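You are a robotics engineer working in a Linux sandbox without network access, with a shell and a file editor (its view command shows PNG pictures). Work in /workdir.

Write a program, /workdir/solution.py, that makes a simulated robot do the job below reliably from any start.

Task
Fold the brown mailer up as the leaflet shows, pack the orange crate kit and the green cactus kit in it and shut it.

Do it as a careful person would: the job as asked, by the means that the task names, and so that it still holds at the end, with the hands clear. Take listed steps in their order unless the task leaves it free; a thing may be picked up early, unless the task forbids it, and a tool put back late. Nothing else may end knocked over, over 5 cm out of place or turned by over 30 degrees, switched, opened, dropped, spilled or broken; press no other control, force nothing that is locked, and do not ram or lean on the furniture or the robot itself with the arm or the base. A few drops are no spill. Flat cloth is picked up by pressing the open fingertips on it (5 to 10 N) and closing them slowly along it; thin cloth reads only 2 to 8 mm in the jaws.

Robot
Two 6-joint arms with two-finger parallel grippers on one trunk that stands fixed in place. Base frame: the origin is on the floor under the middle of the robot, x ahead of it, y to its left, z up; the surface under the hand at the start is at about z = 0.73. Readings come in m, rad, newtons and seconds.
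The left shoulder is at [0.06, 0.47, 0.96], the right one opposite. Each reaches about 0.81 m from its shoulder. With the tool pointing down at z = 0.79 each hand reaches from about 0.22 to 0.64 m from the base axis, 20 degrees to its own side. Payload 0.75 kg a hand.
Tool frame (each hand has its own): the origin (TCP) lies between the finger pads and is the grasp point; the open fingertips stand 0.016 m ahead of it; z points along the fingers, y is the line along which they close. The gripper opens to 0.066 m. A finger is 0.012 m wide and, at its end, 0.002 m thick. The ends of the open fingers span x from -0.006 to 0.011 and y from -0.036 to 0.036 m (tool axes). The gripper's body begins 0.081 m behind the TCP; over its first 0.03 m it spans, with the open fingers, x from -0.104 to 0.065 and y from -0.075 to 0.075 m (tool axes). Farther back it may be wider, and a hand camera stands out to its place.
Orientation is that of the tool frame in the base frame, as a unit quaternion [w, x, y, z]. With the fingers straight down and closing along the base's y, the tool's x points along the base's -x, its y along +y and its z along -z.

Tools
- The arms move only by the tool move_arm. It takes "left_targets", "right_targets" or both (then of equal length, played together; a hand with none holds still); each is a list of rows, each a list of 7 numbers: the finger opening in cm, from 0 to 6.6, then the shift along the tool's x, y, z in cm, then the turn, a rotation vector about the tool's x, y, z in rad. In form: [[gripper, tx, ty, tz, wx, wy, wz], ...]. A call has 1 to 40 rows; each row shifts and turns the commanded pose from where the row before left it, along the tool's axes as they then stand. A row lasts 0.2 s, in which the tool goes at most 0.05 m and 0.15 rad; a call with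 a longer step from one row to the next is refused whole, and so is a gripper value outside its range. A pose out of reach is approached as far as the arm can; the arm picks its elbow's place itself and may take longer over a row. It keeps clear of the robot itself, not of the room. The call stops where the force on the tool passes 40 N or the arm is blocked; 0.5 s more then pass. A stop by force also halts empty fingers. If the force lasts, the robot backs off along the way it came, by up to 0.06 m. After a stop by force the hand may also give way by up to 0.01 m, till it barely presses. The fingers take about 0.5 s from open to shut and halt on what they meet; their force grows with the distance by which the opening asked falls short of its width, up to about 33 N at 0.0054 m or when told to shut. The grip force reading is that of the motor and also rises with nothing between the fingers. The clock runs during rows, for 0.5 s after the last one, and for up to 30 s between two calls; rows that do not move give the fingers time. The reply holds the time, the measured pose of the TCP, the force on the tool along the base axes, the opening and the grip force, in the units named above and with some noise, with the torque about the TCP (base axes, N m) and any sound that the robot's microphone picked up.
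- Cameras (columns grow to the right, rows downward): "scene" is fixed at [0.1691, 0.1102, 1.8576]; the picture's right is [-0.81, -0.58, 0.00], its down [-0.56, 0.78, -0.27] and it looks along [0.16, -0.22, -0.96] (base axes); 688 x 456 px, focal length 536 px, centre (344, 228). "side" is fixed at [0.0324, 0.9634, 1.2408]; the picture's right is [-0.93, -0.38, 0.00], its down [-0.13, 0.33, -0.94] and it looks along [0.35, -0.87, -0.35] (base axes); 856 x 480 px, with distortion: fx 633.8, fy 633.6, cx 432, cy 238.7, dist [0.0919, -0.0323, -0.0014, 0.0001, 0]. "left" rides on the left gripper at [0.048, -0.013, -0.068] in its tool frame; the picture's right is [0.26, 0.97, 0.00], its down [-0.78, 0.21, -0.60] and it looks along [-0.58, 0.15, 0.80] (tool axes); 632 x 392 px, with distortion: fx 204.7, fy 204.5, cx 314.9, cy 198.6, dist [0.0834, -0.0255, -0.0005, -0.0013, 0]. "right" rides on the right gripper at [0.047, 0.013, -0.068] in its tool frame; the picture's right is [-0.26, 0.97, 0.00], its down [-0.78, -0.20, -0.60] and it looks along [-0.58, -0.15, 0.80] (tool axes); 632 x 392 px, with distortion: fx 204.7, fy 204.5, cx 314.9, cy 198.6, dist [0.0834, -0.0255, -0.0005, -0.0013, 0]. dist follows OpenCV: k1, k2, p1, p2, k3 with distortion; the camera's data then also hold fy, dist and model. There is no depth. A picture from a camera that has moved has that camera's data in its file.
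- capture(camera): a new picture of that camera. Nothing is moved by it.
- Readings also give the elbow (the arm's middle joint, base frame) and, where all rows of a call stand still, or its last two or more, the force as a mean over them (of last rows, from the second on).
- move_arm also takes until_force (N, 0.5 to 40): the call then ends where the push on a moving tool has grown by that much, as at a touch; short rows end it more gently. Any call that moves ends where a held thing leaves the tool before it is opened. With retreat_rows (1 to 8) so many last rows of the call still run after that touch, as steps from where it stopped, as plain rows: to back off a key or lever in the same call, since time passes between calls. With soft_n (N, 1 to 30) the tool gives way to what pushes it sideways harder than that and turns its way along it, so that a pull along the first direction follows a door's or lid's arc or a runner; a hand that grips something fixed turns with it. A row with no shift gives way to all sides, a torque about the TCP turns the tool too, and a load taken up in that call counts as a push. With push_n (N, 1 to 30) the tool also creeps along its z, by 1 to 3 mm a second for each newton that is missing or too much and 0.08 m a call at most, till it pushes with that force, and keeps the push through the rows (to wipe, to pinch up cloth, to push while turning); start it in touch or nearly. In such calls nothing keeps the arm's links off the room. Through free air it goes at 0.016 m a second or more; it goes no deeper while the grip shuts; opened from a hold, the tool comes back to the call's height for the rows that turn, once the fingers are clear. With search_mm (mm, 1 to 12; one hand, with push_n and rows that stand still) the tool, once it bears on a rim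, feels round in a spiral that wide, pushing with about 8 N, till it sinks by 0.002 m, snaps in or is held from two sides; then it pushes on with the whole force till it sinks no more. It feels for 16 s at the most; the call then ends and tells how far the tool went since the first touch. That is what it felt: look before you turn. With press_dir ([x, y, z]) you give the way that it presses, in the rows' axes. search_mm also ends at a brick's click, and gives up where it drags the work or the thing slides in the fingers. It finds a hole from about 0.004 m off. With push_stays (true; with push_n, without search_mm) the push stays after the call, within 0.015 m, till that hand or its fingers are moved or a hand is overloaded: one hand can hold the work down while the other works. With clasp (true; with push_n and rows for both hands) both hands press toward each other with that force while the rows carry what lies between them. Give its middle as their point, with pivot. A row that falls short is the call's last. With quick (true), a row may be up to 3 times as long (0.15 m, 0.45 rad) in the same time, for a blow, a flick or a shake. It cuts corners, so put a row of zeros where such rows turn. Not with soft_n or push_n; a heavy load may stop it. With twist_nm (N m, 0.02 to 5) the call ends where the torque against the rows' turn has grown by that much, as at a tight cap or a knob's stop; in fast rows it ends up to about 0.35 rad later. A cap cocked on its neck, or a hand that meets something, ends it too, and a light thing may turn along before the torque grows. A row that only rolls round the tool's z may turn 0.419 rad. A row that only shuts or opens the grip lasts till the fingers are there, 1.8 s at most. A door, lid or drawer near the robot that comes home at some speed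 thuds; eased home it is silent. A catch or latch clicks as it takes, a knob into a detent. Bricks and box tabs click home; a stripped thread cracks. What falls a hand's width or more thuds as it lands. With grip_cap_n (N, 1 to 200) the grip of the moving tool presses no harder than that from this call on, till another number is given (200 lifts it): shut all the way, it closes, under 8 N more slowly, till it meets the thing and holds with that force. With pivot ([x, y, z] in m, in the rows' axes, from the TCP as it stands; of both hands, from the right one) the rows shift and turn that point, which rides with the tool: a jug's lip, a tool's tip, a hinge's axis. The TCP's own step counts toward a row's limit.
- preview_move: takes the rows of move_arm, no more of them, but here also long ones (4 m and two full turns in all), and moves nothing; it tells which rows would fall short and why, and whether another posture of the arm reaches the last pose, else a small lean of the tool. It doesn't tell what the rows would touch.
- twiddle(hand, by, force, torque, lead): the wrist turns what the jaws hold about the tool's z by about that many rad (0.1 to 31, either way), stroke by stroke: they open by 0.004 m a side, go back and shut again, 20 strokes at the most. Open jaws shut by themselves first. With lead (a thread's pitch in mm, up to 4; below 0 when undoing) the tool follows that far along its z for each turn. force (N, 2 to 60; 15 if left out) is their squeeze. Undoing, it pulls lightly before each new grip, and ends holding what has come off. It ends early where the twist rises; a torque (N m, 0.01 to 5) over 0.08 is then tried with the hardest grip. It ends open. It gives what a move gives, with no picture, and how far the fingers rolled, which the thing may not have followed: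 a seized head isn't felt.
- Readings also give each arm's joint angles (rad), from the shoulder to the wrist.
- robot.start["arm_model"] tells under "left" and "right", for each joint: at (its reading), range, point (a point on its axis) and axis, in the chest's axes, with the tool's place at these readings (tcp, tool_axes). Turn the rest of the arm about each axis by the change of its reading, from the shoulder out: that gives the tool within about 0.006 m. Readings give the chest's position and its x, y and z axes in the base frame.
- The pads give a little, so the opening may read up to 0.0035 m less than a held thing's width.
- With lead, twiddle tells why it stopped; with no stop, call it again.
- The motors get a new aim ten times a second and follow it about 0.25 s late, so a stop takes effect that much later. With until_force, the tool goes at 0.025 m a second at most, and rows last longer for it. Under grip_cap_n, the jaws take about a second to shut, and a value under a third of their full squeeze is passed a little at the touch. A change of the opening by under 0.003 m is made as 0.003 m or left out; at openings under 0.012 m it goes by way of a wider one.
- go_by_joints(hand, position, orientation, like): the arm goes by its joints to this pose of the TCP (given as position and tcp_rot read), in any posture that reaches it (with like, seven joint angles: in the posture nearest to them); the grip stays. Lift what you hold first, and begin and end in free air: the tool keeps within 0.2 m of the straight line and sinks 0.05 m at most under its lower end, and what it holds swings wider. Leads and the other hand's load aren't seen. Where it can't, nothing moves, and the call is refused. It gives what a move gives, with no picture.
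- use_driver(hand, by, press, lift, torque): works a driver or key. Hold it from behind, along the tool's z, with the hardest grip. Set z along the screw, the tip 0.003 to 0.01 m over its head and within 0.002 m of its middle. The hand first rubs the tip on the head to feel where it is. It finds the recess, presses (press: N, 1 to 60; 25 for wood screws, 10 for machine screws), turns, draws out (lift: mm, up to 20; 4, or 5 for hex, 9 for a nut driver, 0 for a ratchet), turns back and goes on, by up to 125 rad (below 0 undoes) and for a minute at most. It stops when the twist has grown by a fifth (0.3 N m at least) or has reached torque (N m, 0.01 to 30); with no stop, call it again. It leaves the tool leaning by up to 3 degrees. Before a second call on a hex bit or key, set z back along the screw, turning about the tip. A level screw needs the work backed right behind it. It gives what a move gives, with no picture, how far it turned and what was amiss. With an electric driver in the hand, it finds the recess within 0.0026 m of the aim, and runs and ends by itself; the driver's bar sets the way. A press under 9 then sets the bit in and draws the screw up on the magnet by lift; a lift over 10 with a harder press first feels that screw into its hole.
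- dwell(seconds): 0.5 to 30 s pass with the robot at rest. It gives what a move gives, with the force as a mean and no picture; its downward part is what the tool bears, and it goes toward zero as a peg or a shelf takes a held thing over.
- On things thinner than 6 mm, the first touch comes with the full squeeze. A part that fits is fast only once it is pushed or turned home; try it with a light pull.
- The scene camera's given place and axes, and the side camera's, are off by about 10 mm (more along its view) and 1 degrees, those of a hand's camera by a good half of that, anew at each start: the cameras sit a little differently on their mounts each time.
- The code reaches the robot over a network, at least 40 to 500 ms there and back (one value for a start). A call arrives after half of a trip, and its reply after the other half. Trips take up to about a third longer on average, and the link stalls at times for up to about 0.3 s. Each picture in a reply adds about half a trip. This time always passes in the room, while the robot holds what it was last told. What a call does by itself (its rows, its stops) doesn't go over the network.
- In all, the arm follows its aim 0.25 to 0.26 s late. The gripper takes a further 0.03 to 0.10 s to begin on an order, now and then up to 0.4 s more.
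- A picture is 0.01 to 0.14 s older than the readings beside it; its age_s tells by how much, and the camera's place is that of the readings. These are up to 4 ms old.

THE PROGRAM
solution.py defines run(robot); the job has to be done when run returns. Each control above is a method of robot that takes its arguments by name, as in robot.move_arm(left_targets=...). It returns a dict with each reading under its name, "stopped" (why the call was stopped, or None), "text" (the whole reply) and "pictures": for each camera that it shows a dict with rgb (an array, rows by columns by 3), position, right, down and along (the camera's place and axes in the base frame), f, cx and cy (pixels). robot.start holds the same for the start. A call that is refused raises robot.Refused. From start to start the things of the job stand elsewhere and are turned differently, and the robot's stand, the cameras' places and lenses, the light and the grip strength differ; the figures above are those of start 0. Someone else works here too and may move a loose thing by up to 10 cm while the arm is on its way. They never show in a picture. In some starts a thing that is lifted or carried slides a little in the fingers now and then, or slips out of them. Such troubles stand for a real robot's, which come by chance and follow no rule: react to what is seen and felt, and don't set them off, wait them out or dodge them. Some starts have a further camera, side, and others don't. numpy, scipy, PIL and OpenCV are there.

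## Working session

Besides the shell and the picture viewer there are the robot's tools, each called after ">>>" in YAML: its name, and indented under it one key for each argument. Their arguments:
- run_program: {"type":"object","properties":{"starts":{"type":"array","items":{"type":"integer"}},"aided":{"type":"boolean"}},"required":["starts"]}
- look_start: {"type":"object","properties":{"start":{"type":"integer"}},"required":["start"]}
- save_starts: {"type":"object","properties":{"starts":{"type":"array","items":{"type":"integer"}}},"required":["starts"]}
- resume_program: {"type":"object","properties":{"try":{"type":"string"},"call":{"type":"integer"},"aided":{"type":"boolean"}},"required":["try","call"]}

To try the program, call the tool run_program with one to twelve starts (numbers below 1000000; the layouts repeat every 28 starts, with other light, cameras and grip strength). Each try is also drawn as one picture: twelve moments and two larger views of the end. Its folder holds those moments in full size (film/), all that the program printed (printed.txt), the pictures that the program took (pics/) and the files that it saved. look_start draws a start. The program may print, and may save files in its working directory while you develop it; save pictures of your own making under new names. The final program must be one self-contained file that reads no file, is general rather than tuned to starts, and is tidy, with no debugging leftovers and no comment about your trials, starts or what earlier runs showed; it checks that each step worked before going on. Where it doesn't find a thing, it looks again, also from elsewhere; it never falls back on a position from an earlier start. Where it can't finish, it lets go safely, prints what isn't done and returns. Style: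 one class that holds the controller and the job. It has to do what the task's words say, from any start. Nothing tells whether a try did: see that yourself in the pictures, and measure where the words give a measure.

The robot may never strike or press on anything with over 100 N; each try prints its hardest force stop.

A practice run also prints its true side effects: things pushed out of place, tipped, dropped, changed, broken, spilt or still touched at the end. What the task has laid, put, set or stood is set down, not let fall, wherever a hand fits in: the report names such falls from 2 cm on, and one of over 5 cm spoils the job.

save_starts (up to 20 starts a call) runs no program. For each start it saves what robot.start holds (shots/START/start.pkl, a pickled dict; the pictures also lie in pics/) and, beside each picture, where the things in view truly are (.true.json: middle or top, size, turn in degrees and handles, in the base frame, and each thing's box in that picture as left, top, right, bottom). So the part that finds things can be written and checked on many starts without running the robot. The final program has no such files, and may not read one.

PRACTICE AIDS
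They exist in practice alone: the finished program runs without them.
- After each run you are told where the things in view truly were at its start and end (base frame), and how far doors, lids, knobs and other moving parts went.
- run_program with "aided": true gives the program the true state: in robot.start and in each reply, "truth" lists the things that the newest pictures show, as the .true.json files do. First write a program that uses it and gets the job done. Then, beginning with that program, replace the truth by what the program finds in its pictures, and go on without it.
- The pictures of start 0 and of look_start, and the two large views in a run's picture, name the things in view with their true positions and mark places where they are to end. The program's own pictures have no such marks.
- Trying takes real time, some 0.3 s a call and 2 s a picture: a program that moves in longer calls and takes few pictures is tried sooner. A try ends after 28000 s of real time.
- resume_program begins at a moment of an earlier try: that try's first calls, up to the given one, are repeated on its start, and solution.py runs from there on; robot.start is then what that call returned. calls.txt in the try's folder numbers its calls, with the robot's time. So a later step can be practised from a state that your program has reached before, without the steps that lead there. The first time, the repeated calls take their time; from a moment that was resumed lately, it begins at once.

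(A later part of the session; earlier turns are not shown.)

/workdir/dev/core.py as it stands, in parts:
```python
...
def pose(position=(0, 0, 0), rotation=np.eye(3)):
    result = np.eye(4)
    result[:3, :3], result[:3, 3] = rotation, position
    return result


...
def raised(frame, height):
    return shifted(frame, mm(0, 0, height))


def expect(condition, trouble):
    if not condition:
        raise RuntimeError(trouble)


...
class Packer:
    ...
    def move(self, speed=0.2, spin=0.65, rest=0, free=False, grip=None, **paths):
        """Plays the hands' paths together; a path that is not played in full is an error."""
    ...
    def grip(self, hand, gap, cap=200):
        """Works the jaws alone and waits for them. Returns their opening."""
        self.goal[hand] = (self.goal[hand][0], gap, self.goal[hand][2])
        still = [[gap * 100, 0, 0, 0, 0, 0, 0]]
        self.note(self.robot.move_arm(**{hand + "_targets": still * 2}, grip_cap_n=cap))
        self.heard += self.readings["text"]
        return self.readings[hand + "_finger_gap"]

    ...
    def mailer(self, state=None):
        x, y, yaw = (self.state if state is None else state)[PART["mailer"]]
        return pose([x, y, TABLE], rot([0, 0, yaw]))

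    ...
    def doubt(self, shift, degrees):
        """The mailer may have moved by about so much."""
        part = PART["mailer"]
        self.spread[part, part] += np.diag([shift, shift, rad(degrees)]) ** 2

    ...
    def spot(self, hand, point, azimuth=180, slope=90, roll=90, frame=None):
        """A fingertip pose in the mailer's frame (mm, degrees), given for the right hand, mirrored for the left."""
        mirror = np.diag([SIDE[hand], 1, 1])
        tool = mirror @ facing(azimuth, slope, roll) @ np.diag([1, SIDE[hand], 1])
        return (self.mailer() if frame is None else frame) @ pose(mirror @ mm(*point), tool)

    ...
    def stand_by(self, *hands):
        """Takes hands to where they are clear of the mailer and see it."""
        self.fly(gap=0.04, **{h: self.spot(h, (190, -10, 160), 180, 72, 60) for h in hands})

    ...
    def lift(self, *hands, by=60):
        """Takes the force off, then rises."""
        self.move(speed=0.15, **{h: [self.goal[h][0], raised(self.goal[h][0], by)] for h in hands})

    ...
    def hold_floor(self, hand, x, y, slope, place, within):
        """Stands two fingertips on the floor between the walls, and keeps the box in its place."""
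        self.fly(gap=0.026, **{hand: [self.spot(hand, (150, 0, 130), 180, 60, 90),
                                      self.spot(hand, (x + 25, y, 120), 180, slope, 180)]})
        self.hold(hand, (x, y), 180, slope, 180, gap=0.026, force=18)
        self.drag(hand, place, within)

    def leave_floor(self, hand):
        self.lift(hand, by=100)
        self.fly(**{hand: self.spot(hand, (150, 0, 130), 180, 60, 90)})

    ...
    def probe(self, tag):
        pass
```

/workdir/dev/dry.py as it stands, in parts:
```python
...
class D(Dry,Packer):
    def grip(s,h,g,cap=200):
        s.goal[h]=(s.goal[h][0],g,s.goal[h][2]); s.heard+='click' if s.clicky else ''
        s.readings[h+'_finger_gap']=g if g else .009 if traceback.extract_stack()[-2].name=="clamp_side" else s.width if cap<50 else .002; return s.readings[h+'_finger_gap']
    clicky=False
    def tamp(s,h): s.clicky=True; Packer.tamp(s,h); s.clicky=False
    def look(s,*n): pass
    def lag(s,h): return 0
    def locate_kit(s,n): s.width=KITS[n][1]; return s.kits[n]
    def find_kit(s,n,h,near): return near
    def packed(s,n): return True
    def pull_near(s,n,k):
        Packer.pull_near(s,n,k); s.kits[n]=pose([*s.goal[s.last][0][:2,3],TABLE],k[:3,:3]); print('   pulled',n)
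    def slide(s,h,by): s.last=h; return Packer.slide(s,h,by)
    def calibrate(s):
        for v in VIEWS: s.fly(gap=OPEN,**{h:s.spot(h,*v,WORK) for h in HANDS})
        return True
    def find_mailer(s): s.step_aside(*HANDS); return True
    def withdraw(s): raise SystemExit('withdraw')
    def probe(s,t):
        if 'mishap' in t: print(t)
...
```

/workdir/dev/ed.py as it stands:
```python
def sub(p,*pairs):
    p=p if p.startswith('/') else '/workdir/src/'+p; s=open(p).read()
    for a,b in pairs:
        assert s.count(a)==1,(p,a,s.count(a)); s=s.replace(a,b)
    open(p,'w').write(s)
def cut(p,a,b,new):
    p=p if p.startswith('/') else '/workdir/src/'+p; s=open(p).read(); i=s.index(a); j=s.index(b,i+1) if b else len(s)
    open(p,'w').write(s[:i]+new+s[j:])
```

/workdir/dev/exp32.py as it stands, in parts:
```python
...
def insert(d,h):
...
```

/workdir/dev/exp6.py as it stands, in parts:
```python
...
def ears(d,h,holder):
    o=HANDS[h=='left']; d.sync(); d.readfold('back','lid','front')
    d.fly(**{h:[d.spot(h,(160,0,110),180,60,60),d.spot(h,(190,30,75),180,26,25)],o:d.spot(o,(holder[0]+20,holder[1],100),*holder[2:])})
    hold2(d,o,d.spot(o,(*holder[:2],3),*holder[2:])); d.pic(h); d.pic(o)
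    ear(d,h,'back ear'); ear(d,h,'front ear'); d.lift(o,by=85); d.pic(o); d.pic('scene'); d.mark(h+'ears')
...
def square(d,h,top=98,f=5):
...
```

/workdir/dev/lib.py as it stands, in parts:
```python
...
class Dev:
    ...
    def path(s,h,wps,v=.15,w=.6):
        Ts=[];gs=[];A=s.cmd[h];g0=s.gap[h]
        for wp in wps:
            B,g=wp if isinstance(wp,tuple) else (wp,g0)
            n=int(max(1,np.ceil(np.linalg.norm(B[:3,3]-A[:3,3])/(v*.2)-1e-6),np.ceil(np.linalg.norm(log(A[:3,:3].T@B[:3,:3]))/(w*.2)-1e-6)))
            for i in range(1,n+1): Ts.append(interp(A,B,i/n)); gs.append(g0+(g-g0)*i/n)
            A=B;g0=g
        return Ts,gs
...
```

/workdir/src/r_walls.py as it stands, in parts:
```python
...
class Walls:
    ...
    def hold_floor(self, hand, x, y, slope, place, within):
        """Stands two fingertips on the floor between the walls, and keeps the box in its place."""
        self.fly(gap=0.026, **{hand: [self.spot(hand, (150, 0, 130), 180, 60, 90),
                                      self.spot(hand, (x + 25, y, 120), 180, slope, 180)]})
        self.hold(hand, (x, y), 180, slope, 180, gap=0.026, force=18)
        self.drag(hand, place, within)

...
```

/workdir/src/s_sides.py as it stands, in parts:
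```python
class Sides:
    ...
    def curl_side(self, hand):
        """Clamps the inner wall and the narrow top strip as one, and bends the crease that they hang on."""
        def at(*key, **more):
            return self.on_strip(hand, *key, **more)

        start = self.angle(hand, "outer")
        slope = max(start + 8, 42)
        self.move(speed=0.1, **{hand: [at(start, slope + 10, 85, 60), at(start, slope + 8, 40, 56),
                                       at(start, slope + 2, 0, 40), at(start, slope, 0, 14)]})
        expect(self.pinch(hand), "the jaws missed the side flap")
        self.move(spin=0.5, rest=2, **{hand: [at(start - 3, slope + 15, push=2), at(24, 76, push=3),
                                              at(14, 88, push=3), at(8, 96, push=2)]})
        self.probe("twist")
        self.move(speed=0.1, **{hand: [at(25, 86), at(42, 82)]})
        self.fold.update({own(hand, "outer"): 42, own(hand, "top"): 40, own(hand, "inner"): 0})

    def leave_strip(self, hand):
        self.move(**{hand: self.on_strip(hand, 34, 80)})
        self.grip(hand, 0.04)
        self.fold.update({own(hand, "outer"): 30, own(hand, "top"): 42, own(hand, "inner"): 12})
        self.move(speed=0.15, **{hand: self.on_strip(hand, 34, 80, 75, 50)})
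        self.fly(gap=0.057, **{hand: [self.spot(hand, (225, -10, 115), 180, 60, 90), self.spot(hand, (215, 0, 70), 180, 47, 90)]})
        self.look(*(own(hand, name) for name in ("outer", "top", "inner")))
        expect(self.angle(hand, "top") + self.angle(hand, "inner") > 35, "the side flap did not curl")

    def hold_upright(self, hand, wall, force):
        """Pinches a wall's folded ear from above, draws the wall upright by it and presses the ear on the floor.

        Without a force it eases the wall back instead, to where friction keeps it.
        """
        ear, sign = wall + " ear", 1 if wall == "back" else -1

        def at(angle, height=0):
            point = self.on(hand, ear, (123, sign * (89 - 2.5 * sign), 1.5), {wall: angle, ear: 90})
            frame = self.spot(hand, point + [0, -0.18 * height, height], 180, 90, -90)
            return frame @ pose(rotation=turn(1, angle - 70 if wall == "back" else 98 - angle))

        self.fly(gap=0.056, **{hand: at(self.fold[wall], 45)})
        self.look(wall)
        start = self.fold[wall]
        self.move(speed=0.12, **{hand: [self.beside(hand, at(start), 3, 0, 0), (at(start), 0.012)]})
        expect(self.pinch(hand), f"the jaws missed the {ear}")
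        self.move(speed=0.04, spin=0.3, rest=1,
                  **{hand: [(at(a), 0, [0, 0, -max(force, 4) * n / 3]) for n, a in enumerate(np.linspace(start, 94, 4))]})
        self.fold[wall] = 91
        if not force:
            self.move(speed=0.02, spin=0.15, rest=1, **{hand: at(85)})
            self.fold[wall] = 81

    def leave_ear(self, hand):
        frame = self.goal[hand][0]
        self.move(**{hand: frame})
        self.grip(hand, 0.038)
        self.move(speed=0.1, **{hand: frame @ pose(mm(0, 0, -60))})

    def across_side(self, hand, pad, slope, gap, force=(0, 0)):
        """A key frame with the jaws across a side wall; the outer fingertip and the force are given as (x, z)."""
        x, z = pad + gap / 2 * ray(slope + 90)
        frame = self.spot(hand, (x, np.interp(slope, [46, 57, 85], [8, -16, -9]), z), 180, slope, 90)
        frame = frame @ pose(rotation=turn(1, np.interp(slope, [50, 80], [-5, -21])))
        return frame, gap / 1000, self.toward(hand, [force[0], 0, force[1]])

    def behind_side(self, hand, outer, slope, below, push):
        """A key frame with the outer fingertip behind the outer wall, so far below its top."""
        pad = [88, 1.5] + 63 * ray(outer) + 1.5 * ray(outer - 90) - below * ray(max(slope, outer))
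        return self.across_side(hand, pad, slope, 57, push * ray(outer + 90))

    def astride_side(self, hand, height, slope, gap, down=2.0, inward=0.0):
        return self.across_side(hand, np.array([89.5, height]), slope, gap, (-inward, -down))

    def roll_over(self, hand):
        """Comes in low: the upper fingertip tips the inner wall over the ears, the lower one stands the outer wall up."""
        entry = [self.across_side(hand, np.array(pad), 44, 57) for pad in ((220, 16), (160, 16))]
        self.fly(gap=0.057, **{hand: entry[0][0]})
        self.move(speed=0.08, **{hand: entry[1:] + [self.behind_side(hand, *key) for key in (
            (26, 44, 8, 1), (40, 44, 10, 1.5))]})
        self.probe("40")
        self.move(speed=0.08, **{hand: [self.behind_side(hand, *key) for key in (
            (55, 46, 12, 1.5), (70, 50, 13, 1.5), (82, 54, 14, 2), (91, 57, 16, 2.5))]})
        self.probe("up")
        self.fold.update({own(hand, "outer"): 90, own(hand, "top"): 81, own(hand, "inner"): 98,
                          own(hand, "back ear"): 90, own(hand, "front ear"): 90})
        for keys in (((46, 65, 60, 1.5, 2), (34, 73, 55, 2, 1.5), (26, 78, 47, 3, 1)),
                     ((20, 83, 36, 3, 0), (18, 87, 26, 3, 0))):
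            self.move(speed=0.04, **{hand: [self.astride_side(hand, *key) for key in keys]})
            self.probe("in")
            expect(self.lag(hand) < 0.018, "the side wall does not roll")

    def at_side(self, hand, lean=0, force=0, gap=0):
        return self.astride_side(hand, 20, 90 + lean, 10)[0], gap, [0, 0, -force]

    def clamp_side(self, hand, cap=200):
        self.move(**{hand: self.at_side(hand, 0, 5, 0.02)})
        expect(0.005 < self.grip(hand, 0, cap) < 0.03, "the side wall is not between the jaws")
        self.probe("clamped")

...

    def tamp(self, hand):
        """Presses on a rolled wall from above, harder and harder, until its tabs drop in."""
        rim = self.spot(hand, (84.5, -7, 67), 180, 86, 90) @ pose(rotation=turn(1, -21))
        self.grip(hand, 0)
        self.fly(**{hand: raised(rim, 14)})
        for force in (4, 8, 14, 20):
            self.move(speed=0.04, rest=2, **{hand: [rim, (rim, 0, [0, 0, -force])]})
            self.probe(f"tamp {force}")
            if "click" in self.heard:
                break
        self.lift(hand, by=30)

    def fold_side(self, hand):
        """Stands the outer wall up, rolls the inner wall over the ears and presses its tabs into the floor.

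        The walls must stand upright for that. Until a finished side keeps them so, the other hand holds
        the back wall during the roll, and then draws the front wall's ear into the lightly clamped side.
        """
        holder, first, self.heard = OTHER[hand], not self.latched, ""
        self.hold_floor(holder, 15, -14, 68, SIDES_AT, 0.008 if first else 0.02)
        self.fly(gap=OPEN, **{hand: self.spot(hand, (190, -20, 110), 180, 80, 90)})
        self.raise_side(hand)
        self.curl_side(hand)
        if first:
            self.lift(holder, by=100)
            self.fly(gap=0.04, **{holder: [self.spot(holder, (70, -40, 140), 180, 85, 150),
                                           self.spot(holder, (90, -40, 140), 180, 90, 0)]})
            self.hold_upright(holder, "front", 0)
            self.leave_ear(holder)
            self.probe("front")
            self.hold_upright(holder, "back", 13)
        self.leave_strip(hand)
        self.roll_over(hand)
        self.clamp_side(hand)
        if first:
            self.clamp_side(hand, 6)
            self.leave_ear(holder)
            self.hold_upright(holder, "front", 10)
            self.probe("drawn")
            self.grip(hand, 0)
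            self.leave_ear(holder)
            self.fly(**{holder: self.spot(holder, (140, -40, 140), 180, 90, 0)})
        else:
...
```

```bash
cd /workdir; dev/LG 98 133 'lfe|lbe|rw|L' | tail -n +9
```

```text
315   front le-2,2,-1 g37.6 re2,4,3 g2.3 | 386,-22,-98 tilt1 F=81 ro=39 rt=38 ri=6 rfe=76 rbe=79
319 look38 hold_upright | 386,-22,-98 tilt1 B=64 ro=39 rt=38 ri=6 rfe=76 rbe=79
329 look39 leave_strip | 384,-19,-98 F=81 B=92 ro=28 rt=40 ri=12
331   40 le-3,-0,-0 g1.9 re-3,0,1 g57.4 | 384,-19,-97 B=92 ro=76 rt=51 ri=19 rfe=85 rbe=89
332   up le-4,-1,-0 g1.9 re-1,1,1 g57.8 | 380,-14,-101 B=92 ro=85 rt=54 ri=26 rfe=88 rbe=89
333   in le-4,-0,0 g1.9 re-4,-1,2 g47.1 | 380,-14,-101 F=76 B=92 ro=90 rt=57 ri=74 rfe=93 rbe=90
334   in le-4,-0,1 g1.9 re-8,-2,9 g27.7 | 380,-13,-100 F=76 B=91 ro=90 rt=50 ri=104 rfe=92 rbe=90
336   clamped le-4,-0,1 g1.9 re-6,-2,5 g8.7 | 380,-13,-100 F=78 B=91 ro=90 rt=55 ri=124 rfe=90 rbe=90
338   clamped le-4,-1,1 g1.9 re-10,-2,7 g20.5 | 380,-15,-100 F=79 B=92 ro=90 rt=44 ri=119 rfe=90 rbe=90
345 look40 hold_upright | 378,-11,-98 F=81 B=81 ro=90 rt=58 ri=120 rfe=90 rbe=90
348   drawn le1,1,2 g1.9 re-6,-0,6 g8.7 | 379,-13,-98 F=91 B=82 ro=90 rt=62 ri=118 rfe=90 rbe=90
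357   rocked le-1,1,2 g40.7 re-5,4,5 g11.8 | 394,-16,-89 F=91 B=82 ro=90 rt=66 ri=114 rfe=90 rbe=90
359   opened le-1,1,3 g40.7 re-5,4,5 g25.5 | 393,-23,-89 F=84 B=82 ro=89 rt=58 ri=104 rfe=89 rbe=89
361   clamped le-1,1,3 g40.7 re4,-1,-7 g8.0 | 392,-26,-89 F=83 B=82 ro=90 rt=64 ri=116 rfe=90 rbe=90
362   rocked le-1,1,3 g40.7 re-3,3,2 g10.3 | 396,-19,-89 tilt3 F=83 B=82 ro=90 rt=67 ri=113 rfe=90 rbe=90
364   opened le-1,1,3 g40.7 re2,0,-5 g24.7 | 393,-30,-89 F=83 B=82 ro=89 rt=59 ri=107 rfe=89 rbe=89
366   clamped le-2,1,4 g40.7 re7,-2,-8 g8.4 | 394,-29,-90 F=83 B=82 ro=90 rt=65 ri=115 rfe=90 rbe=90
367   rocked le-2,1,4 g40.7 re-3,5,1 g10.6 | 398,-19,-89 tilt3 F=83 B=82 ro=90 rt=68 ri=112 rfe=90 rbe=90
369   opened le-2,1,4 g40.7 re2,1,-6 g25.1 | 394,-31,-89 F=83 B=82 ro=89 rt=59 ri=107 rfe=89 rbe=89
371   clamped le-2,1,4 g40.7 re5,-1,-8 g8.4 | 395,-28,-90 F=83 B=82 ro=90 rt=64 ri=116 rfe=90 rbe=90
372   rocked le-2,1,4 g40.7 re-3,3,2 g10.3 | 398,-19,-90 tilt3 F=83 B=82 ro=90 rt=67 ri=113 rfe=90 rbe=90
374   opened le-2,1,5 g40.7 re2,-0,-6 g25.1 | 395,-31,-89 F=83 B=82 ro=89 rt=59 ri=107 rfe=89 rbe=89
378   tamp 4 le-2,1,5 g40.7 re4,-1,-6 g8.0 | 393,-26,-90 tilt14 F=81 B=81 ro=90 rt=60 ri=119 rfe=90 rbe=90
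379   tamp 8 le-2,1,5 g40.7 re9,-4,-12 g8.0 | 390,-30,-90 tilt14 F=81 B=81 ro=90 rt=60 ri=119 rfe=90 rbe=90
380   tamp 14 le-2,1,5 g40.7 re12,-6,-19 g8.0 | 388,-34,-91 tilt14 F=81 B=81 ro=90 rt=60 ri=119 rfe=90 rbe=90
381   tamp 20 le-2,1,5 g40.7 re18,-11,-26 g8.0 | 383,-41,-91 tilt15 F=81 B=81 ro=90 rt=60 ri=119 rfe=90 rbe=90
387 look41 fold_side | 301,-103,-72 tilt71 F=81 B=76 ro=52 rt=39 ri=70 rfe=80 rbe=79
GAVE UP check failed
```

```bash
cd /workdir; cat > tmp/e.py <<'E'
import sys; sys.path.insert(0,'dev')
from ed import *
sub('s_sides.py',('else 98 - angle))','else 82 - angle))'))
cut('s_sides.py','    def at_side','    def tamp','''    def clamp_side(self, hand, force=0):
        """Shuts the jaws on a rolled side wall and leaves them, without force, where they have got to."""
        frame = self.astride_side(hand, 22, 90, 10)[0]
        self.move(**{hand: (frame, None, [0, 0, -force])})
        expect(0.005 < self.grip(hand, 0) < 0.014, "the side wall does not close")
        self.move(**{hand: pose(self.tip(hand)[:3, 3], frame[:3, :3])})
        self.probe("clamped")

    def rock(self, hand):
        """Rocks the clamped jaws inward: that shears the inner wall down, and its tabs find their slots as it is let go."""
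        def at(lean, force):
            return pose(point, self.astride_side(hand, 22, 90 + lean, 10)[0][:3, :3]), None, [0, 0, -force]

        point = self.goal[hand][0][:3, 3]
        self.move(spin=0.3, rest=2, **{hand: [at(0, 8), at(12, 8)]})
        self.probe("rocked")
        self.move(spin=0.3, **{hand: at(6, 3)})
        self.grip(hand, 0.022)
        self.move(**{hand: at(0, 0)})
        self.probe("opened")

    def carry(self, hand, place):
        """Moves the box by a finished side wall to a place, and turns it square."""
        self.clamp_side(hand)
        held = inv(self.mailer()) @ self.goal[hand][0]
        self.state[PART["mailer"]] = *place, rad(-90)
        self.doubt(0.004, 2)
        self.move(speed=0.06, spin=0.3, **{hand: self.mailer() @ held})
        self.grip(hand, 0.03)

''')
cut('s_sides.py','        self.clamp_side(hand)\n        if first:',None,'''        self.clamp_side(hand, 4)
        if first:
            self.grip(hand, 0, 12)
            self.probe(f"eased {self.readings[hand + '_grasp_force']}")
            self.leave_ear(holder)
            self.hold_upright(holder, "front", 16)
            self.probe("drawn")
            self.grip(hand, 0)
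        self.rock(hand)
        for _ in range(2):
            if "click" not in self.heard:
                self.clamp_side(hand)
                self.rock(hand)
        self.move(speed=0.1, **{hand: (raised(self.goal[hand][0], 62), 0.03)})
        if "click" not in self.heard:
            self.tamp(hand)
        if "click" in self.heard:
            self.latched.add(hand)
        if first:
            self.leave_ear(holder)
            self.fly(**{holder: self.spot(holder, (140, -40, 140), 180, 90, 0)})
        else:
            self.leave_floor(holder)
        self.stand_by(holder)
        if hand in self.latched:
            self.fly(gap=0.04, **{hand: self.astride_side(hand, 85, 90, 10)[0]})
            self.look()
            self.carry(hand, SIDES_AT if first else PACKING_AT)
            self.lift(hand, by=70)
        self.fly(**{hand: self.spot(hand, (150, -25, 130), 180, 80, 80)})
        self.stand_by(hand)
        self.look(*(own(hand, name) for name in ("outer", "top", "inner")), "back", "front")
        return hand in self.latched
''')
sub('s_sides.py',('self.hold_floor(holder, 15, -14, 68,','self.hold_floor(holder, 15 if first else 24, -17, 68,'))
E
python3 tmp/e.py; dev/DRY 21 5 12 2>&1 | sed -n '/== 21: 10/,$p' | cut -c1-120
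```

```text
== 21: 10 fold the left ears 38s
143 fold_side:1325>roll_over:1259 r 7 r.d405/lid=8
144 fold_side:1325>roll_over:1259 r 3 HANDS 17 cmd 25
145 fold_side:1326>clamp_side:1266 r 1 HANDS 20 cmd 28 
146 fold_side:1326>clamp_side:1268 r 1 HANDS 20 cmd 26
Traceback (most recent call last):
  File "/workdir/dev/dry.py", line 34, in <module>
    r=d.rows; d.attempt(what,*step); print(f'== {n}: {i} {what} {(d.rows-r)*.2:.0f}s')
  File "/workdir/dev/core.py", line 1485, in attempt
  File "/workdir/dev/core.py", line 1328, in fold_side
  File "/workdir/dev/dry.py", line 8, in grip
    s.readings[h+'_finger_gap']=g if g else .009 if traceback.extract_stack()[-2].name=="clamp_side" else s.width if cap
AttributeError: 'D' object has no attribute 'width'
```

```bash
cd /workdir; sed -i 's/    clicky=False/    clicky=False; width=.009/' dev/dry.py; sed -i "s/self.probe(f\"eased {self.readings\[hand + '_grasp_force'\]}\")/self.probe(f\"eased {self.readings[hand + '_grasp_force']}\")/" src/s_sides.py; dev/DRY 21 5 12 2>&1 | sed -n '/== 21: 10/,$p' | cut -c1-120 | tail -n +6
```

```text
147 fold_side:1330>leave_ear:1226 l 2 HANDS 20 cmd 20
148 fold_side:1330>leave_ear:1228 l 3 HANDS 20 cmd 20 
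150 fold_side:1331>hold_upright:1215 l 3 HANDS 20 cmd 20
151 fold_side:1331>hold_upright:1217 l 7 HANDS 20 cmd 20 l.cam/lw=-1
152 fold_side:1334>rock:1277 r 5 HANDS 13 cmd 10
153 fold_side:1334>rock:1279 r 2 HANDS 13 cmd 12
157 fold_side:1338>rock:1277 r 5 HANDS 13 cmd 10
158 fold_side:1338>rock:1279 r 2 HANDS 13 cmd 12
162 fold_side:1338>rock:1277 r 5 HANDS 13 cmd 10
163 fold_side:1338>rock:1279 r 2 HANDS 13 cmd 12
169 fold_side:1345>leave_ear:1226 l 2 l.cam/lw=-1
170 fold_side:1345>leave_ear:1228 l 3 l.cam/lw=-1
171 fold_side:1346 l 15 l.cam/lw=4
== 21: 11 fold the right side wall 113s
181 hold_floor:1101>hold:703 r 2 r.rail/lid=4 r.rail/rw=4
182 hold_floor:1101>hold:706 r 6 r.rail/lid=-0 r.rail/rw=-0
186 raise_side:1156>pry:758 lr 3 r.rail/lid=-0 r.rail/rw=-0
187 raise_side:1156>pry:759 lr 7 r.rail/lid=-0 r.rail/rw=-0
188 raise_side:1156>pry:760 lr 3 r.rail/lid=-0 r.rail/rw=-0
194 fold_side:1315>curl_side:1185 l 12 l.d405/lw=5
195 fold_side:1315>curl_side:1188 l 3 l.d405/lw=7
202 fold_side:1325>roll_over:1259 l 7 l.d405/lid=8
203 fold_side:1325>roll_over:1259 l 3 HANDS 14 cmd 31
204 fold_side:1326>clamp_side:1266 l 1 HANDS 16 cmd 32 
205 fold_side:1326>clamp_side:1268 l 1 HANDS 16 cmd 34
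206 fold_side:1334>rock:1277 l 5 HANDS 6 cmd 8
207 fold_side:1334>rock:1279 l 2 HANDS 7 cmd 14
208 fold_side:1334>rock:1281 l 1 HANDS 16 cmd 34 
209 fold_side:1337>clamp_side:1266 l 1 HANDS 16 cmd 34 
210 fold_side:1337>clamp_side:1268 l 1 HANDS 16 cmd 34
211 fold_side:1338>rock:1277 l 5 HANDS 6 cmd 8
212 fold_side:1338>rock:1279 l 2 HANDS 7 cmd 14
213 fold_side:1338>rock:1281 l 1 HANDS 16 cmd 34 
214 fold_side:1337>clamp_side:1266 l 1 HANDS 16 cmd 34 
215 fold_side:1337>clamp_side:1268 l 1 HANDS 16 cmd 34
216 fold_side:1338>rock:1277 l 5 HANDS 6 cmd 8
217 fold_side:1338>rock:1279 l 2 HANDS 7 cmd 14
218 fold_side:1338>rock:1281 l 1 HANDS 16 cmd 34 
223 leave_floor:1105>lift:710 r 7 HANDS 16 cmd 16 r.rail/lid=-0 r.rail/rw=-0
229 fold_side:1353>carry:1290 l 3 l.d405/lid=-0 l.d405/tuck=2 l.d405/lw=-0
== 21: 12 fold the left side wall 79s
```

```bash
cd /workdir; cat > tmp/e.py <<'E'
import sys; sys.path.insert(0,'dev')
from ed import *
sub('s_sides.py',('[at(0, 8), at(12, 8)]','[(self.goal[hand][0], None, [0, 0, -6]), at(9, 6)]'),('at(6, 3)','at(5, 3)'),
('''force=0):
        """Shuts the jaws on a rolled side wall and leaves them, without force, where they have got to."""
        frame = self.astride_side(hand, 22, 90, 10)[0]''','''force=0, lean=0):
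        """Shuts the jaws on a rolled side wall and leaves them, without force, where they have got to."""
        frame = self.astride_side(hand, 22, 90 + lean, 10)[0]'''),
('''                self.clamp_side(hand)
                self.rock(hand)''','''                self.clamp_side(hand, lean=-5)
                self.rock(hand)'''),
('''            self.grip(hand, 0)
        self.rock(hand)''','''            self.grip(hand, 0)
            self.move(**{holder: (self.goal[holder][0], 0, [0, 0, -7])})
        self.rock(hand)'''))
sub('r_walls.py',('(x + 25, y, 120), 180, slope, 180)','(x + 25, y, 120), 172, slope, 180)'),('(x, y), 180, slope, 180','(x, y), 172, slope, 180'))
E
python3 tmp/e.py; dev/DRY 21 5 12 2>&1 | sed -n '/== 21: 8/,$p' | cut -c1-120 | awk '!s[$2]++ || /==/'
```

```text
== 21: 8 fold the front wall 21s
79 fold_ears:1119>fold_ear:1139 r 3 r.cam/rfe=-0
80 fold_ears:1119>fold_ear:1142 r 8 r.cam/rfe=3
== 21: 9 fold the right ears 52s
== 21: 10 fold the left ears 38s
143 fold_side:1325>roll_over:1259 r 7 r.d405/lid=8
145 fold_side:1326>clamp_side:1266 r 1 HANDS 20 cmd 28 
146 fold_side:1326>clamp_side:1268 r 1 HANDS 20 cmd 26
147 fold_side:1330>leave_ear:1226 l 2 HANDS 20 cmd 20
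148 fold_side:1330>leave_ear:1228 l 3 HANDS 20 cmd 20 
150 fold_side:1331>hold_upright:1215 l 3 HANDS 20 cmd 20
151 fold_side:1331>hold_upright:1217 l 7 HANDS 20 cmd 20 l.cam/lw=-1
152 fold_side:1334 l 2 l.cam/lw=-1
153 fold_side:1335>rock:1277 r 4 HANDS 13 cmd 14
154 fold_side:1335>rock:1279 r 2 HANDS 13 cmd 14
158 fold_side:1339>rock:1277 r 6 HANDS 13 cmd 14
159 fold_side:1339>rock:1279 r 2 HANDS 13 cmd 14
170 fold_side:1346>leave_ear:1226 l 1 l.cam/lw=-1
171 fold_side:1346>leave_ear:1228 l 3 l.cam/lw=-1
172 fold_side:1347 l 15 l.cam/lw=4
== 21: 11 fold the right side wall 115s
183 hold_floor:1101>hold:706 r 6 r.rail/lid=5 r.rail/rw=7
187 raise_side:1156>pry:758 lr 3 r.rail/lid=5 r.rail/rw=7
188 raise_side:1156>pry:759 lr 7 r.rail/lid=5 r.rail/rw=7
189 raise_side:1156>pry:760 lr 3 r.rail/lid=5 r.rail/rw=7
195 fold_side:1315>curl_side:1185 l 12 l.d405/lw=5
196 fold_side:1315>curl_side:1188 l 3 l.d405/lw=7
209 fold_side:1335>rock:1281 l 1 HANDS 18 cmd 35 
214 fold_side:1339>rock:1281 l 1 HANDS 18 cmd 36 
224 leave_floor:1105>lift:710 r 7 HANDS 17 cmd 17 r.rail/lid=5 r.rail/rw=7
230 fold_side:1354>carry:1290 l 3 l.d405/lid=-0 l.d405/tuck=2 l.d405/lw=-0
== 21: 12 fold the left side wall 79s
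```

>>> resume_program:
  try: "085_start133"
  call: 270
  aided: true

```text
start 133: the program ran to its end; ended at 545 s after 66 calls; force stops 0; side effects: mailer left back ear is still touched; mailer right side is still touched; mailer right inner is still touched; picture: runs/099_start133/film.png
truly, at the start (base frame, m): brown mailer middle [0.297, -0.045, 0.731], turned -93.0 degrees; orange crate kit middle [0.491, 0.193, 0.738], turned -96.0 degrees; brown mailer inside top [0.301, -0.046, 0.733], turned -93.0 degrees; green cactus kit middle [0.346, 0.296, 0.739], turned -103.0 degrees; brown mailer left inner wall middle [0.308, 0.143, 0.731], turned to 0.0 degrees (shut 90.0, open 0.0); brown mailer left wall top middle [0.306, 0.109, 0.731], turned to 0.0 degrees (shut 90.0, open 0.0); brown mailer left outer wall middle [0.304, 0.074, 0.731], turned to -0.0 degrees (shut 90.0, open 0.0); pink-potted cactus middle [0.43, 0.365, 0.753], turned -81.0 degrees; brown mailer left back ear middle [0.39, 0.059, 0.731], turned to 0.0 degrees (shut 90.0, open 0.0); blue-potted cactus middle [0.49, 0.365, 0.745], turned -63.0 degrees; brown mailer left lid wing middle [0.477, 0.044, 0.731], turned to 0.0 degrees (shut 90.0, open 0.0); brown mailer left front ear middle [0.217, 0.07, 0.731], turned to -0.0 degrees (shut 90.0, open 0.0); red-potted cactus middle [0.43, 0.425, 0.745], turned -90.0 degrees; brown mailer front wall middle [0.209, -0.04, 0.731], turned to 0.0 degrees (shut 90.0, open 0.0); white-potted cactus middle [0.55, 0.365, 0.749], turned -45.0 degrees; brown mailer right outer wall middle [0.29, -0.165, 0.731], turned to -0.0 degrees (shut 90.0, open 0.0)
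truly, at the end (base frame, m): brown mailer middle [0.378, -0.018, 0.731], turned -101.0 degrees; orange crate kit middle [0.345, 0.414, 0.738], turned 45.0 degrees; brown mailer inside top [0.382, -0.019, 0.733], turned -101.0 degrees; green cactus kit middle [0.346, 0.296, 0.739], turned -103.0 degrees; brown mailer right inner wall middle [0.363, -0.094, 0.768], turned to 119.7 degrees (shut 90.0, open 0.0); brown mailer right outer wall middle [0.361, -0.105, 0.763], turned to 90.0 degrees (shut 90.0, open 0.0); brown mailer right wall top middle [0.362, -0.102, 0.797], turned to 50.1 degrees (shut 90.0, open 0.0); brown mailer left back ear middle [0.424, 0.059, 0.761], turned to 92.1 degrees (shut 90.0, open 0.0); brown mailer right back ear middle [0.392, -0.107, 0.761], turned to 89.6 degrees (shut 90.0, open 0.0); brown mailer right front ear middle [0.324, -0.094, 0.766], turned to 89.6 degrees (shut 90.0, open 0.0); brown mailer left front ear middle [0.356, 0.078, 0.766], turned to 77.5 degrees (shut 90.0, open 0.0); brown mailer left outer wall middle [0.401, 0.1, 0.732], turned to 0.5 degrees (shut 90.0, open 0.0); brown mailer left wall top middle [0.407, 0.134, 0.732], turned to 0.0 degrees (shut 90.0, open 0.0); brown mailer left lid wing middle [0.457, 0.069, 0.849], turned to 0.2 degrees (shut 90.0, open 0.0); brown mailer back wall middle [0.433, -0.029, 0.763], turned to 91.4 degrees (shut 90.0, open 0.0); brown mailer right lid wing middle [0.421, -0.128, 0.849], turned to -4.8 degrees (shut 90.0, open 0.0)
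truly, parts that move: brown mailer left inner wall turns from 90 (shut) to 0 (open) degrees: 0 at the start, 0 to 0 on the way, 0 at the end; brown mailer left wall top turns from 90 (shut) to 0 (open) degrees: 0 at the start, -0.1 to 0 on the way, 0 at the end; brown mailer left outer wall turns from 90 (shut) to 0 (open) degrees: -0 at the start, -0 to 1.3 on the way, 0.5 at the end; brown mailer left back ear turns from 90 (shut) to 0 (open) degrees: 0 at the start, 0 to 94.1 on the way, 92.1 at the end; brown mailer left lid wing turns from 90 (shut) to 0 (open) degrees: 0 at the start, 0 to 0.3 on the way, 0.2 at the end; brown mailer left front ear turns from 90 (shut) to 0 (open) degrees: -0 at the start, -0 to 89.5 on the way, 77.5 at the end; brown mailer front wall turns from 90 (shut) to 0 (open) degrees: 0 at the start, 0 to 92.4 on the way, 76.5 at the end; brown mailer right outer wall turns from 90 (shut) to 0 (open) degrees: -0 at the start, -0 to 90 on the way, 90 at the end
```

```bash
cd /workdir; dev/LG 99 133 'lfe|lbe|rw|L' | tail -n +10
```

```text
319 look38 hold_upright | 384,-22,-99 B=64 ro=39 rt=38 ri=6 rfe=76 rbe=78
329 look39 leave_strip | 384,-20,-99 F=81 B=92 ro=29 rt=41 ri=12
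331   40 le-2,1,2 g1.9 re-2,1,3 g57.4 | 384,-20,-99 B=92 ro=72 rt=54 ri=18 rfe=84 rbe=89
332   up le-3,1,2 g1.9 re-1,2,2 g58.1 | 379,-14,-102 B=92 ro=85 rt=56 ri=24 rfe=88 rbe=89
333   in le-3,1,2 g1.9 re-5,1,0 g46.7 | 379,-14,-102 F=76 B=92 ro=89 rt=56 ri=77 rfe=91 rbe=90
334   in le-4,2,2 g1.9 re-8,-1,8 g27.7 | 379,-13,-102 F=76 B=91 ro=89 rt=50 ri=105 rfe=90 rbe=90
GAVE UP the side wall does not close
```

```bash
cd /workdir
cat > tmp/e.py <<'E'
import sys; sys.path.insert(0,'dev')
from ed import *
cut('s_sides.py','        self.move(speed=0.1, **{hand: [at(25, 86), at(42, 82)]})','        self.grip(hand, 0.04)','''        self.move(speed=0.1, **{hand: [at(22, 86), at(34, 80)]})
''')
cut('s_sides.py','    def roll_over','        for keys in','''    def close_side(self, hand):
        """Comes in low: the upper fingertip tips the inner wall over the ears, which brings the outer wall against them."""
        entry = [self.across_side(hand, np.array(pad), 44, 57) for pad in ((220, 16), (160, 16))]
        self.fly(gap=0.057, **{hand: entry[0][0]})
        self.move(speed=0.08, **{hand: entry[1:] + [self.behind_side(hand, *key) for key in (
            (26, 44, 8, 1), (40, 44, 10, 1.5), (52, 46, 12, 1.5))]})
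        self.fold.update({own(hand, "outer"): 80, own(hand, "top"): 54, own(hand, "inner"): 20,
                          own(hand, "back ear"): 86, own(hand, "front ear"): 86})
        self.probe("closed")

    def roll_over(self, hand):
        """The lower fingertip stands the outer wall up, the upper one swings the inner wall down behind the ears."""
        self.move(speed=0.08, **{hand: [self.behind_side(hand, *key) for key in (
            (70, 50, 13, 1.5), (82, 54, 14, 2), (91, 57, 16, 2.5))]})
        self.probe("up")
        self.fold.update({own(hand, "outer"): 90, own(hand, "top"): 81, own(hand, "inner"): 98,
                          own(hand, "back ear"): 90, own(hand, "front ear"): 90})
''')
sub('s_sides.py',('''        self.curl_side(hand)
        if first:''','''        self.curl_side(hand)
        self.close_side(hand)
        if first:'''),('''        self.leave_strip(hand)
''','''            self.look()
'''),('at(85)})\n            self.fold[wall] = 81','at(87)})\n            self.fold[wall] = 84'))
E
python3 tmp/e.py; dev/DRY 21 5 11 2>&1 | sed -n '/== 21: 10/,$p' | cut -c1-120 | awk '!s[$2]++ || /==/' | head -8
```

```text
== 21: 10 fold the left ears 38s
142 fold_side:1327>roll_over:1260 r 7 r.d405/lid=8
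144 fold_side:1328>clamp_side:1267 r 1 HANDS 20 cmd 28 
145 fold_side:1328>clamp_side:1269 r 1 HANDS 20 cmd 26
146 fold_side:1332>leave_ear:1222 l 2 HANDS 20 cmd 20
147 fold_side:1332>leave_ear:1224 l 3 HANDS 20 cmd 20 
149 fold_side:1333>hold_upright:1211 l 3 HANDS 20 cmd 20
150 fold_side:1333>hold_upright:1213 l 4 HANDS 20 cmd 20 l.cam/lw=-1
```

>>> resume_program:
  try: "085_start133"
  call: 270
  aided: true

```text
start 133: the program ran to its end; ended at 622 s after 118 calls; force stops 0; side effects: none; picture: runs/100_start133/film.png
truly, at the start (base frame, m): brown mailer middle [0.297, -0.045, 0.731], turned -93.0 degrees; orange crate kit middle [0.491, 0.193, 0.738], turned -96.0 degrees; brown mailer inside top [0.301, -0.046, 0.733], turned -93.0 degrees; green cactus kit middle [0.346, 0.296, 0.739], turned -103.0 degrees; brown mailer left inner wall middle [0.308, 0.143, 0.731], turned to 0.0 degrees (shut 90.0, open 0.0); brown mailer left wall top middle [0.306, 0.109, 0.731], turned to 0.0 degrees (shut 90.0, open 0.0); brown mailer left outer wall middle [0.304, 0.074, 0.731], turned to -0.0 degrees (shut 90.0, open 0.0); pink-potted cactus middle [0.43, 0.365, 0.753], turned -81.0 degrees; brown mailer left back ear middle [0.39, 0.059, 0.731], turned to 0.0 degrees (shut 90.0, open 0.0); blue-potted cactus middle [0.49, 0.365, 0.745], turned -63.0 degrees; brown mailer left lid wing middle [0.477, 0.044, 0.731], turned to 0.0 degrees (shut 90.0, open 0.0); brown mailer left front ear middle [0.217, 0.07, 0.731], turned to -0.0 degrees (shut 90.0, open 0.0); red-potted cactus middle [0.43, 0.425, 0.745], turned -90.0 degrees; brown mailer front wall middle [0.209, -0.04, 0.731], turned to 0.0 degrees (shut 90.0, open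 0.0); white-potted cactus middle [0.55, 0.365, 0.749], turned -45.0 degrees; brown mailer right outer wall middle [0.29, -0.165, 0.731], turned to -0.0 degrees (shut 90.0, open 0.0)
truly, at the end (base frame, m): brown mailer middle [0.406, 0.027, 0.731], turned -100.0 degrees; orange crate kit middle [0.345, 0.414, 0.738], turned 45.0 degrees; brown mailer inside top [0.41, 0.026, 0.733], turned -100.0 degrees; green cactus kit middle [0.346, 0.296, 0.739], turned -103.0 degrees; brown mailer right wall top middle [0.384, -0.1, 0.783], turned to 41.0 degrees (shut 90.0, open 0.0); brown mailer right inner wall middle [0.389, -0.071, 0.798], turned to 67.5 degrees (shut 90.0, open 0.0); brown mailer left lid wing middle [0.522, 0.109, 0.841], turned to -1.2 degrees (shut 90.0, open 0.0); brown mailer right lid wing middle [0.49, -0.089, 0.84], turned to -5.0 degrees (shut 90.0, open 0.0); brown mailer left inner wall middle [0.438, 0.213, 0.733], turned to -0.1 degrees (shut 90.0, open 0.0); brown mailer right outer wall middle [0.388, -0.08, 0.756], turned to 50.1 degrees (shut 90.0, open 0.0); brown mailer left front ear middle [0.385, 0.122, 0.765], turned to 77.7 degrees (shut 90.0, open 0.0); brown mailer left wall top middle [0.432, 0.18, 0.732], turned to -0.1 degrees (shut 90.0, open 0.0); brown mailer right front ear middle [0.354, -0.055, 0.765], turned to 79.0 degrees (shut 90.0, open 0.0); brown mailer left back ear middle [0.463, 0.108, 0.768], turned to 79.1 degrees (shut 90.0, open 0.0); brown mailer right back ear middle [0.433, -0.069, 0.768], turned to 78.7 degrees (shut 90.0, open 0.0); brown mailer left outer wall middle [0.426, 0.145, 0.732], turned to 0.7 degrees (shut 90.0, open 0.0)
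truly, parts that move: brown mailer left inner wall turns from 90 (shut) to 0 (open) degrees: 0 at the start, -0.1 to 0 on the way, -0.1 at the end; brown mailer left wall top turns from 90 (shut) to 0 (open) degrees: 0 at the start, -0.1 to 0 on the way, -0.1 at the end; brown mailer left outer wall turns from 90 (shut) to 0 (open) degrees: -0 at the start, -0 to 1.3 on the way, 0.7 at the end; brown mailer left back ear turns from 90 (shut) to 0 (open) degrees: 0 at the start, 0 to 90.2 on the way, 79.1 at the end; brown mailer left lid wing turns from 90 (shut) to 0 (open) degrees: 0 at the start, -3 to 0.3 on the way, -1.2 at the end; brown mailer left front ear turns from 90 (shut) to 0 (open) degrees: -0 at the start, -0 to 91.4 on the way, 77.7 at the end; brown mailer front wall turns from 90 (shut) to 0 (open) degrees: 0 at the start, 0 to 92.4 on the way, 80.7 at the end; brown mailer right outer wall turns from 90 (shut) to 0 (open) degrees: -0 at the start, -0 to 90.4 on the way, 50.1 at the end
```

```bash
cd /workdir; dev/LG 100 133 'lfe|lbe|rw|L' | tail -n +7
```

```text
301   twist le-7,-0,2 g25.5 re-0,4,2 g2.3 | 384,-21,-98 F=73 B=63 ro=6 rt=83 ri=9 rfe=75 rbe=79
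308 look37 curl_side | 384,-22,-98 F=73 B=63 ro=28 rt=42 ri=13 rfe=75 rbe=79
310   closed le-6,-0,2 g25.5 re-2,0,2 g57.0 | 384,-22,-98 F=72 B=63 ro=73 rt=55 ri=21 rfe=83 rbe=80
316 look38 hold_upright | 400,21,-103 F=72 B=63 ro=43 rt=50 ri=20 rfe=75 rbe=78
323   front le-0,-1,-2 g37.6 re-6,1,7 g57.4 | 400,22,-103 F=81 ro=44 rt=48 ri=20 rfe=76 rbe=78
327 look39 hold_upright | 400,23,-103 B=63 ro=43 rt=48 ri=20 rfe=76 rbe=78
333 look40 fold_side | 405,26,-100 B=92 ro=41 rt=48 ri=20 rfe=76 rbe=88
334   up le-6,-0,0 g1.9 re2,8,4 g57.8 | 404,26,-100 B=92 ro=88 rt=50 ri=24 rfe=89 rbe=90
335   in le-6,0,1 g1.9 re-1,2,1 g45.2 | 404,27,-100 F=81 B=91 ro=90 rt=64 ri=68 rfe=91 rbe=90
336   in le-7,1,1 g1.9 re-1,1,-1 g26.2 | 405,29,-100 F=82 B=91 ro=90 rt=67 ri=97 rfe=91 rbe=90
339   clamped le-5,-1,1 g1.9 re-0,0,-1 g8.4 | 403,26,-101 F=82 B=91 ro=90 rt=69 ri=111 rfe=90 rbe=90
340   eased 14.4 le-5,-1,1 g1.9 re-0,1,-2 g8.4 | 403,26,-100 F=82 B=91 ro=90 rt=69 ri=111 rfe=90 rbe=90
347 look41 hold_upright | 403,26,-100 F=82 B=91 ro=90 rt=69 ri=111 rfe=90 rbe=90
350   drawn le-0,-0,1 g1.9 re-1,1,-2 g8.4 | 403,27,-100 F=91 B=91 lw=-3 ro=90 rt=69 ri=111 rfe=90 rbe=90
353   rocked le-1,-0,1 g1.9 re-0,2,-1 g9.5 | 404,27,-100 F=91 B=91 lw=-3 ro=90 rt=70 ri=110 rfe=90 rbe=90
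356   opened le-0,0,1 g1.9 re-1,2,-4 g21.7 | 405,26,-100 F=91 B=82 ro=90 rt=68 ri=106 rfe=90 rbe=90
359   clamped le1,1,1 g1.9 re0,0,-0 g8.7 | 405,26,-100 F=91 B=82 ro=90 rt=68 ri=112 rfe=90 rbe=90
360   rocked le0,2,1 g1.9 re-0,3,1 g9.5 | 407,26,-99 tilt1 F=91 B=82 ro=90 rt=70 ri=110 rfe=90 rbe=90
363   opened le0,2,1 g1.9 re-2,2,-4 g21.7 | 407,26,-99 F=91 B=82 ro=89 rt=66 ri=105 rfe=90 rbe=89
366   clamped le0,2,1 g1.9 re0,0,-0 g8.7 | 406,26,-100 F=91 B=82 ro=90 rt=67 ri=113 rfe=90 rbe=90
367   rocked le-0,3,1 g1.9 re-0,4,2 g9.5 | 409,27,-99 tilt1 F=91 B=82 ro=90 rt=70 ri=110 rfe=90 rbe=90
370   opened le-0,3,1 g1.9 re-1,2,-3 g21.7 | 408,26,-99 F=91 B=82 ro=90 rt=66 ri=106 rfe=90 rbe=89
374   tamp 4 le0,3,1 g1.9 re-2,4,5 g0.0 | 407,26,-99 F=92 ro=52 rt=44 ri=70 rfe=88 rbe=82
375   tamp 8 le0,3,1 g1.9 re-2,4,5 g0.0 | 407,26,-99 F=92 ro=52 rt=44 ri=70 rfe=88 rbe=82
376   tamp 14 le0,3,1 g1.9 re-2,4,5 g0.0 | 407,26,-99 F=92 ro=52 rt=42 ri=72 rfe=88 rbe=83
377   tamp 20 le0,3,0 g1.9 re-2,4,4 g0.0 | 407,26,-99 F=92 ro=51 rt=41 ri=73 rfe=88 rbe=82
388 look42 fold_side | 406,27,-100 ro=50 rt=41 ri=68 rfe=79 rbe=79
GAVE UP check failed
```

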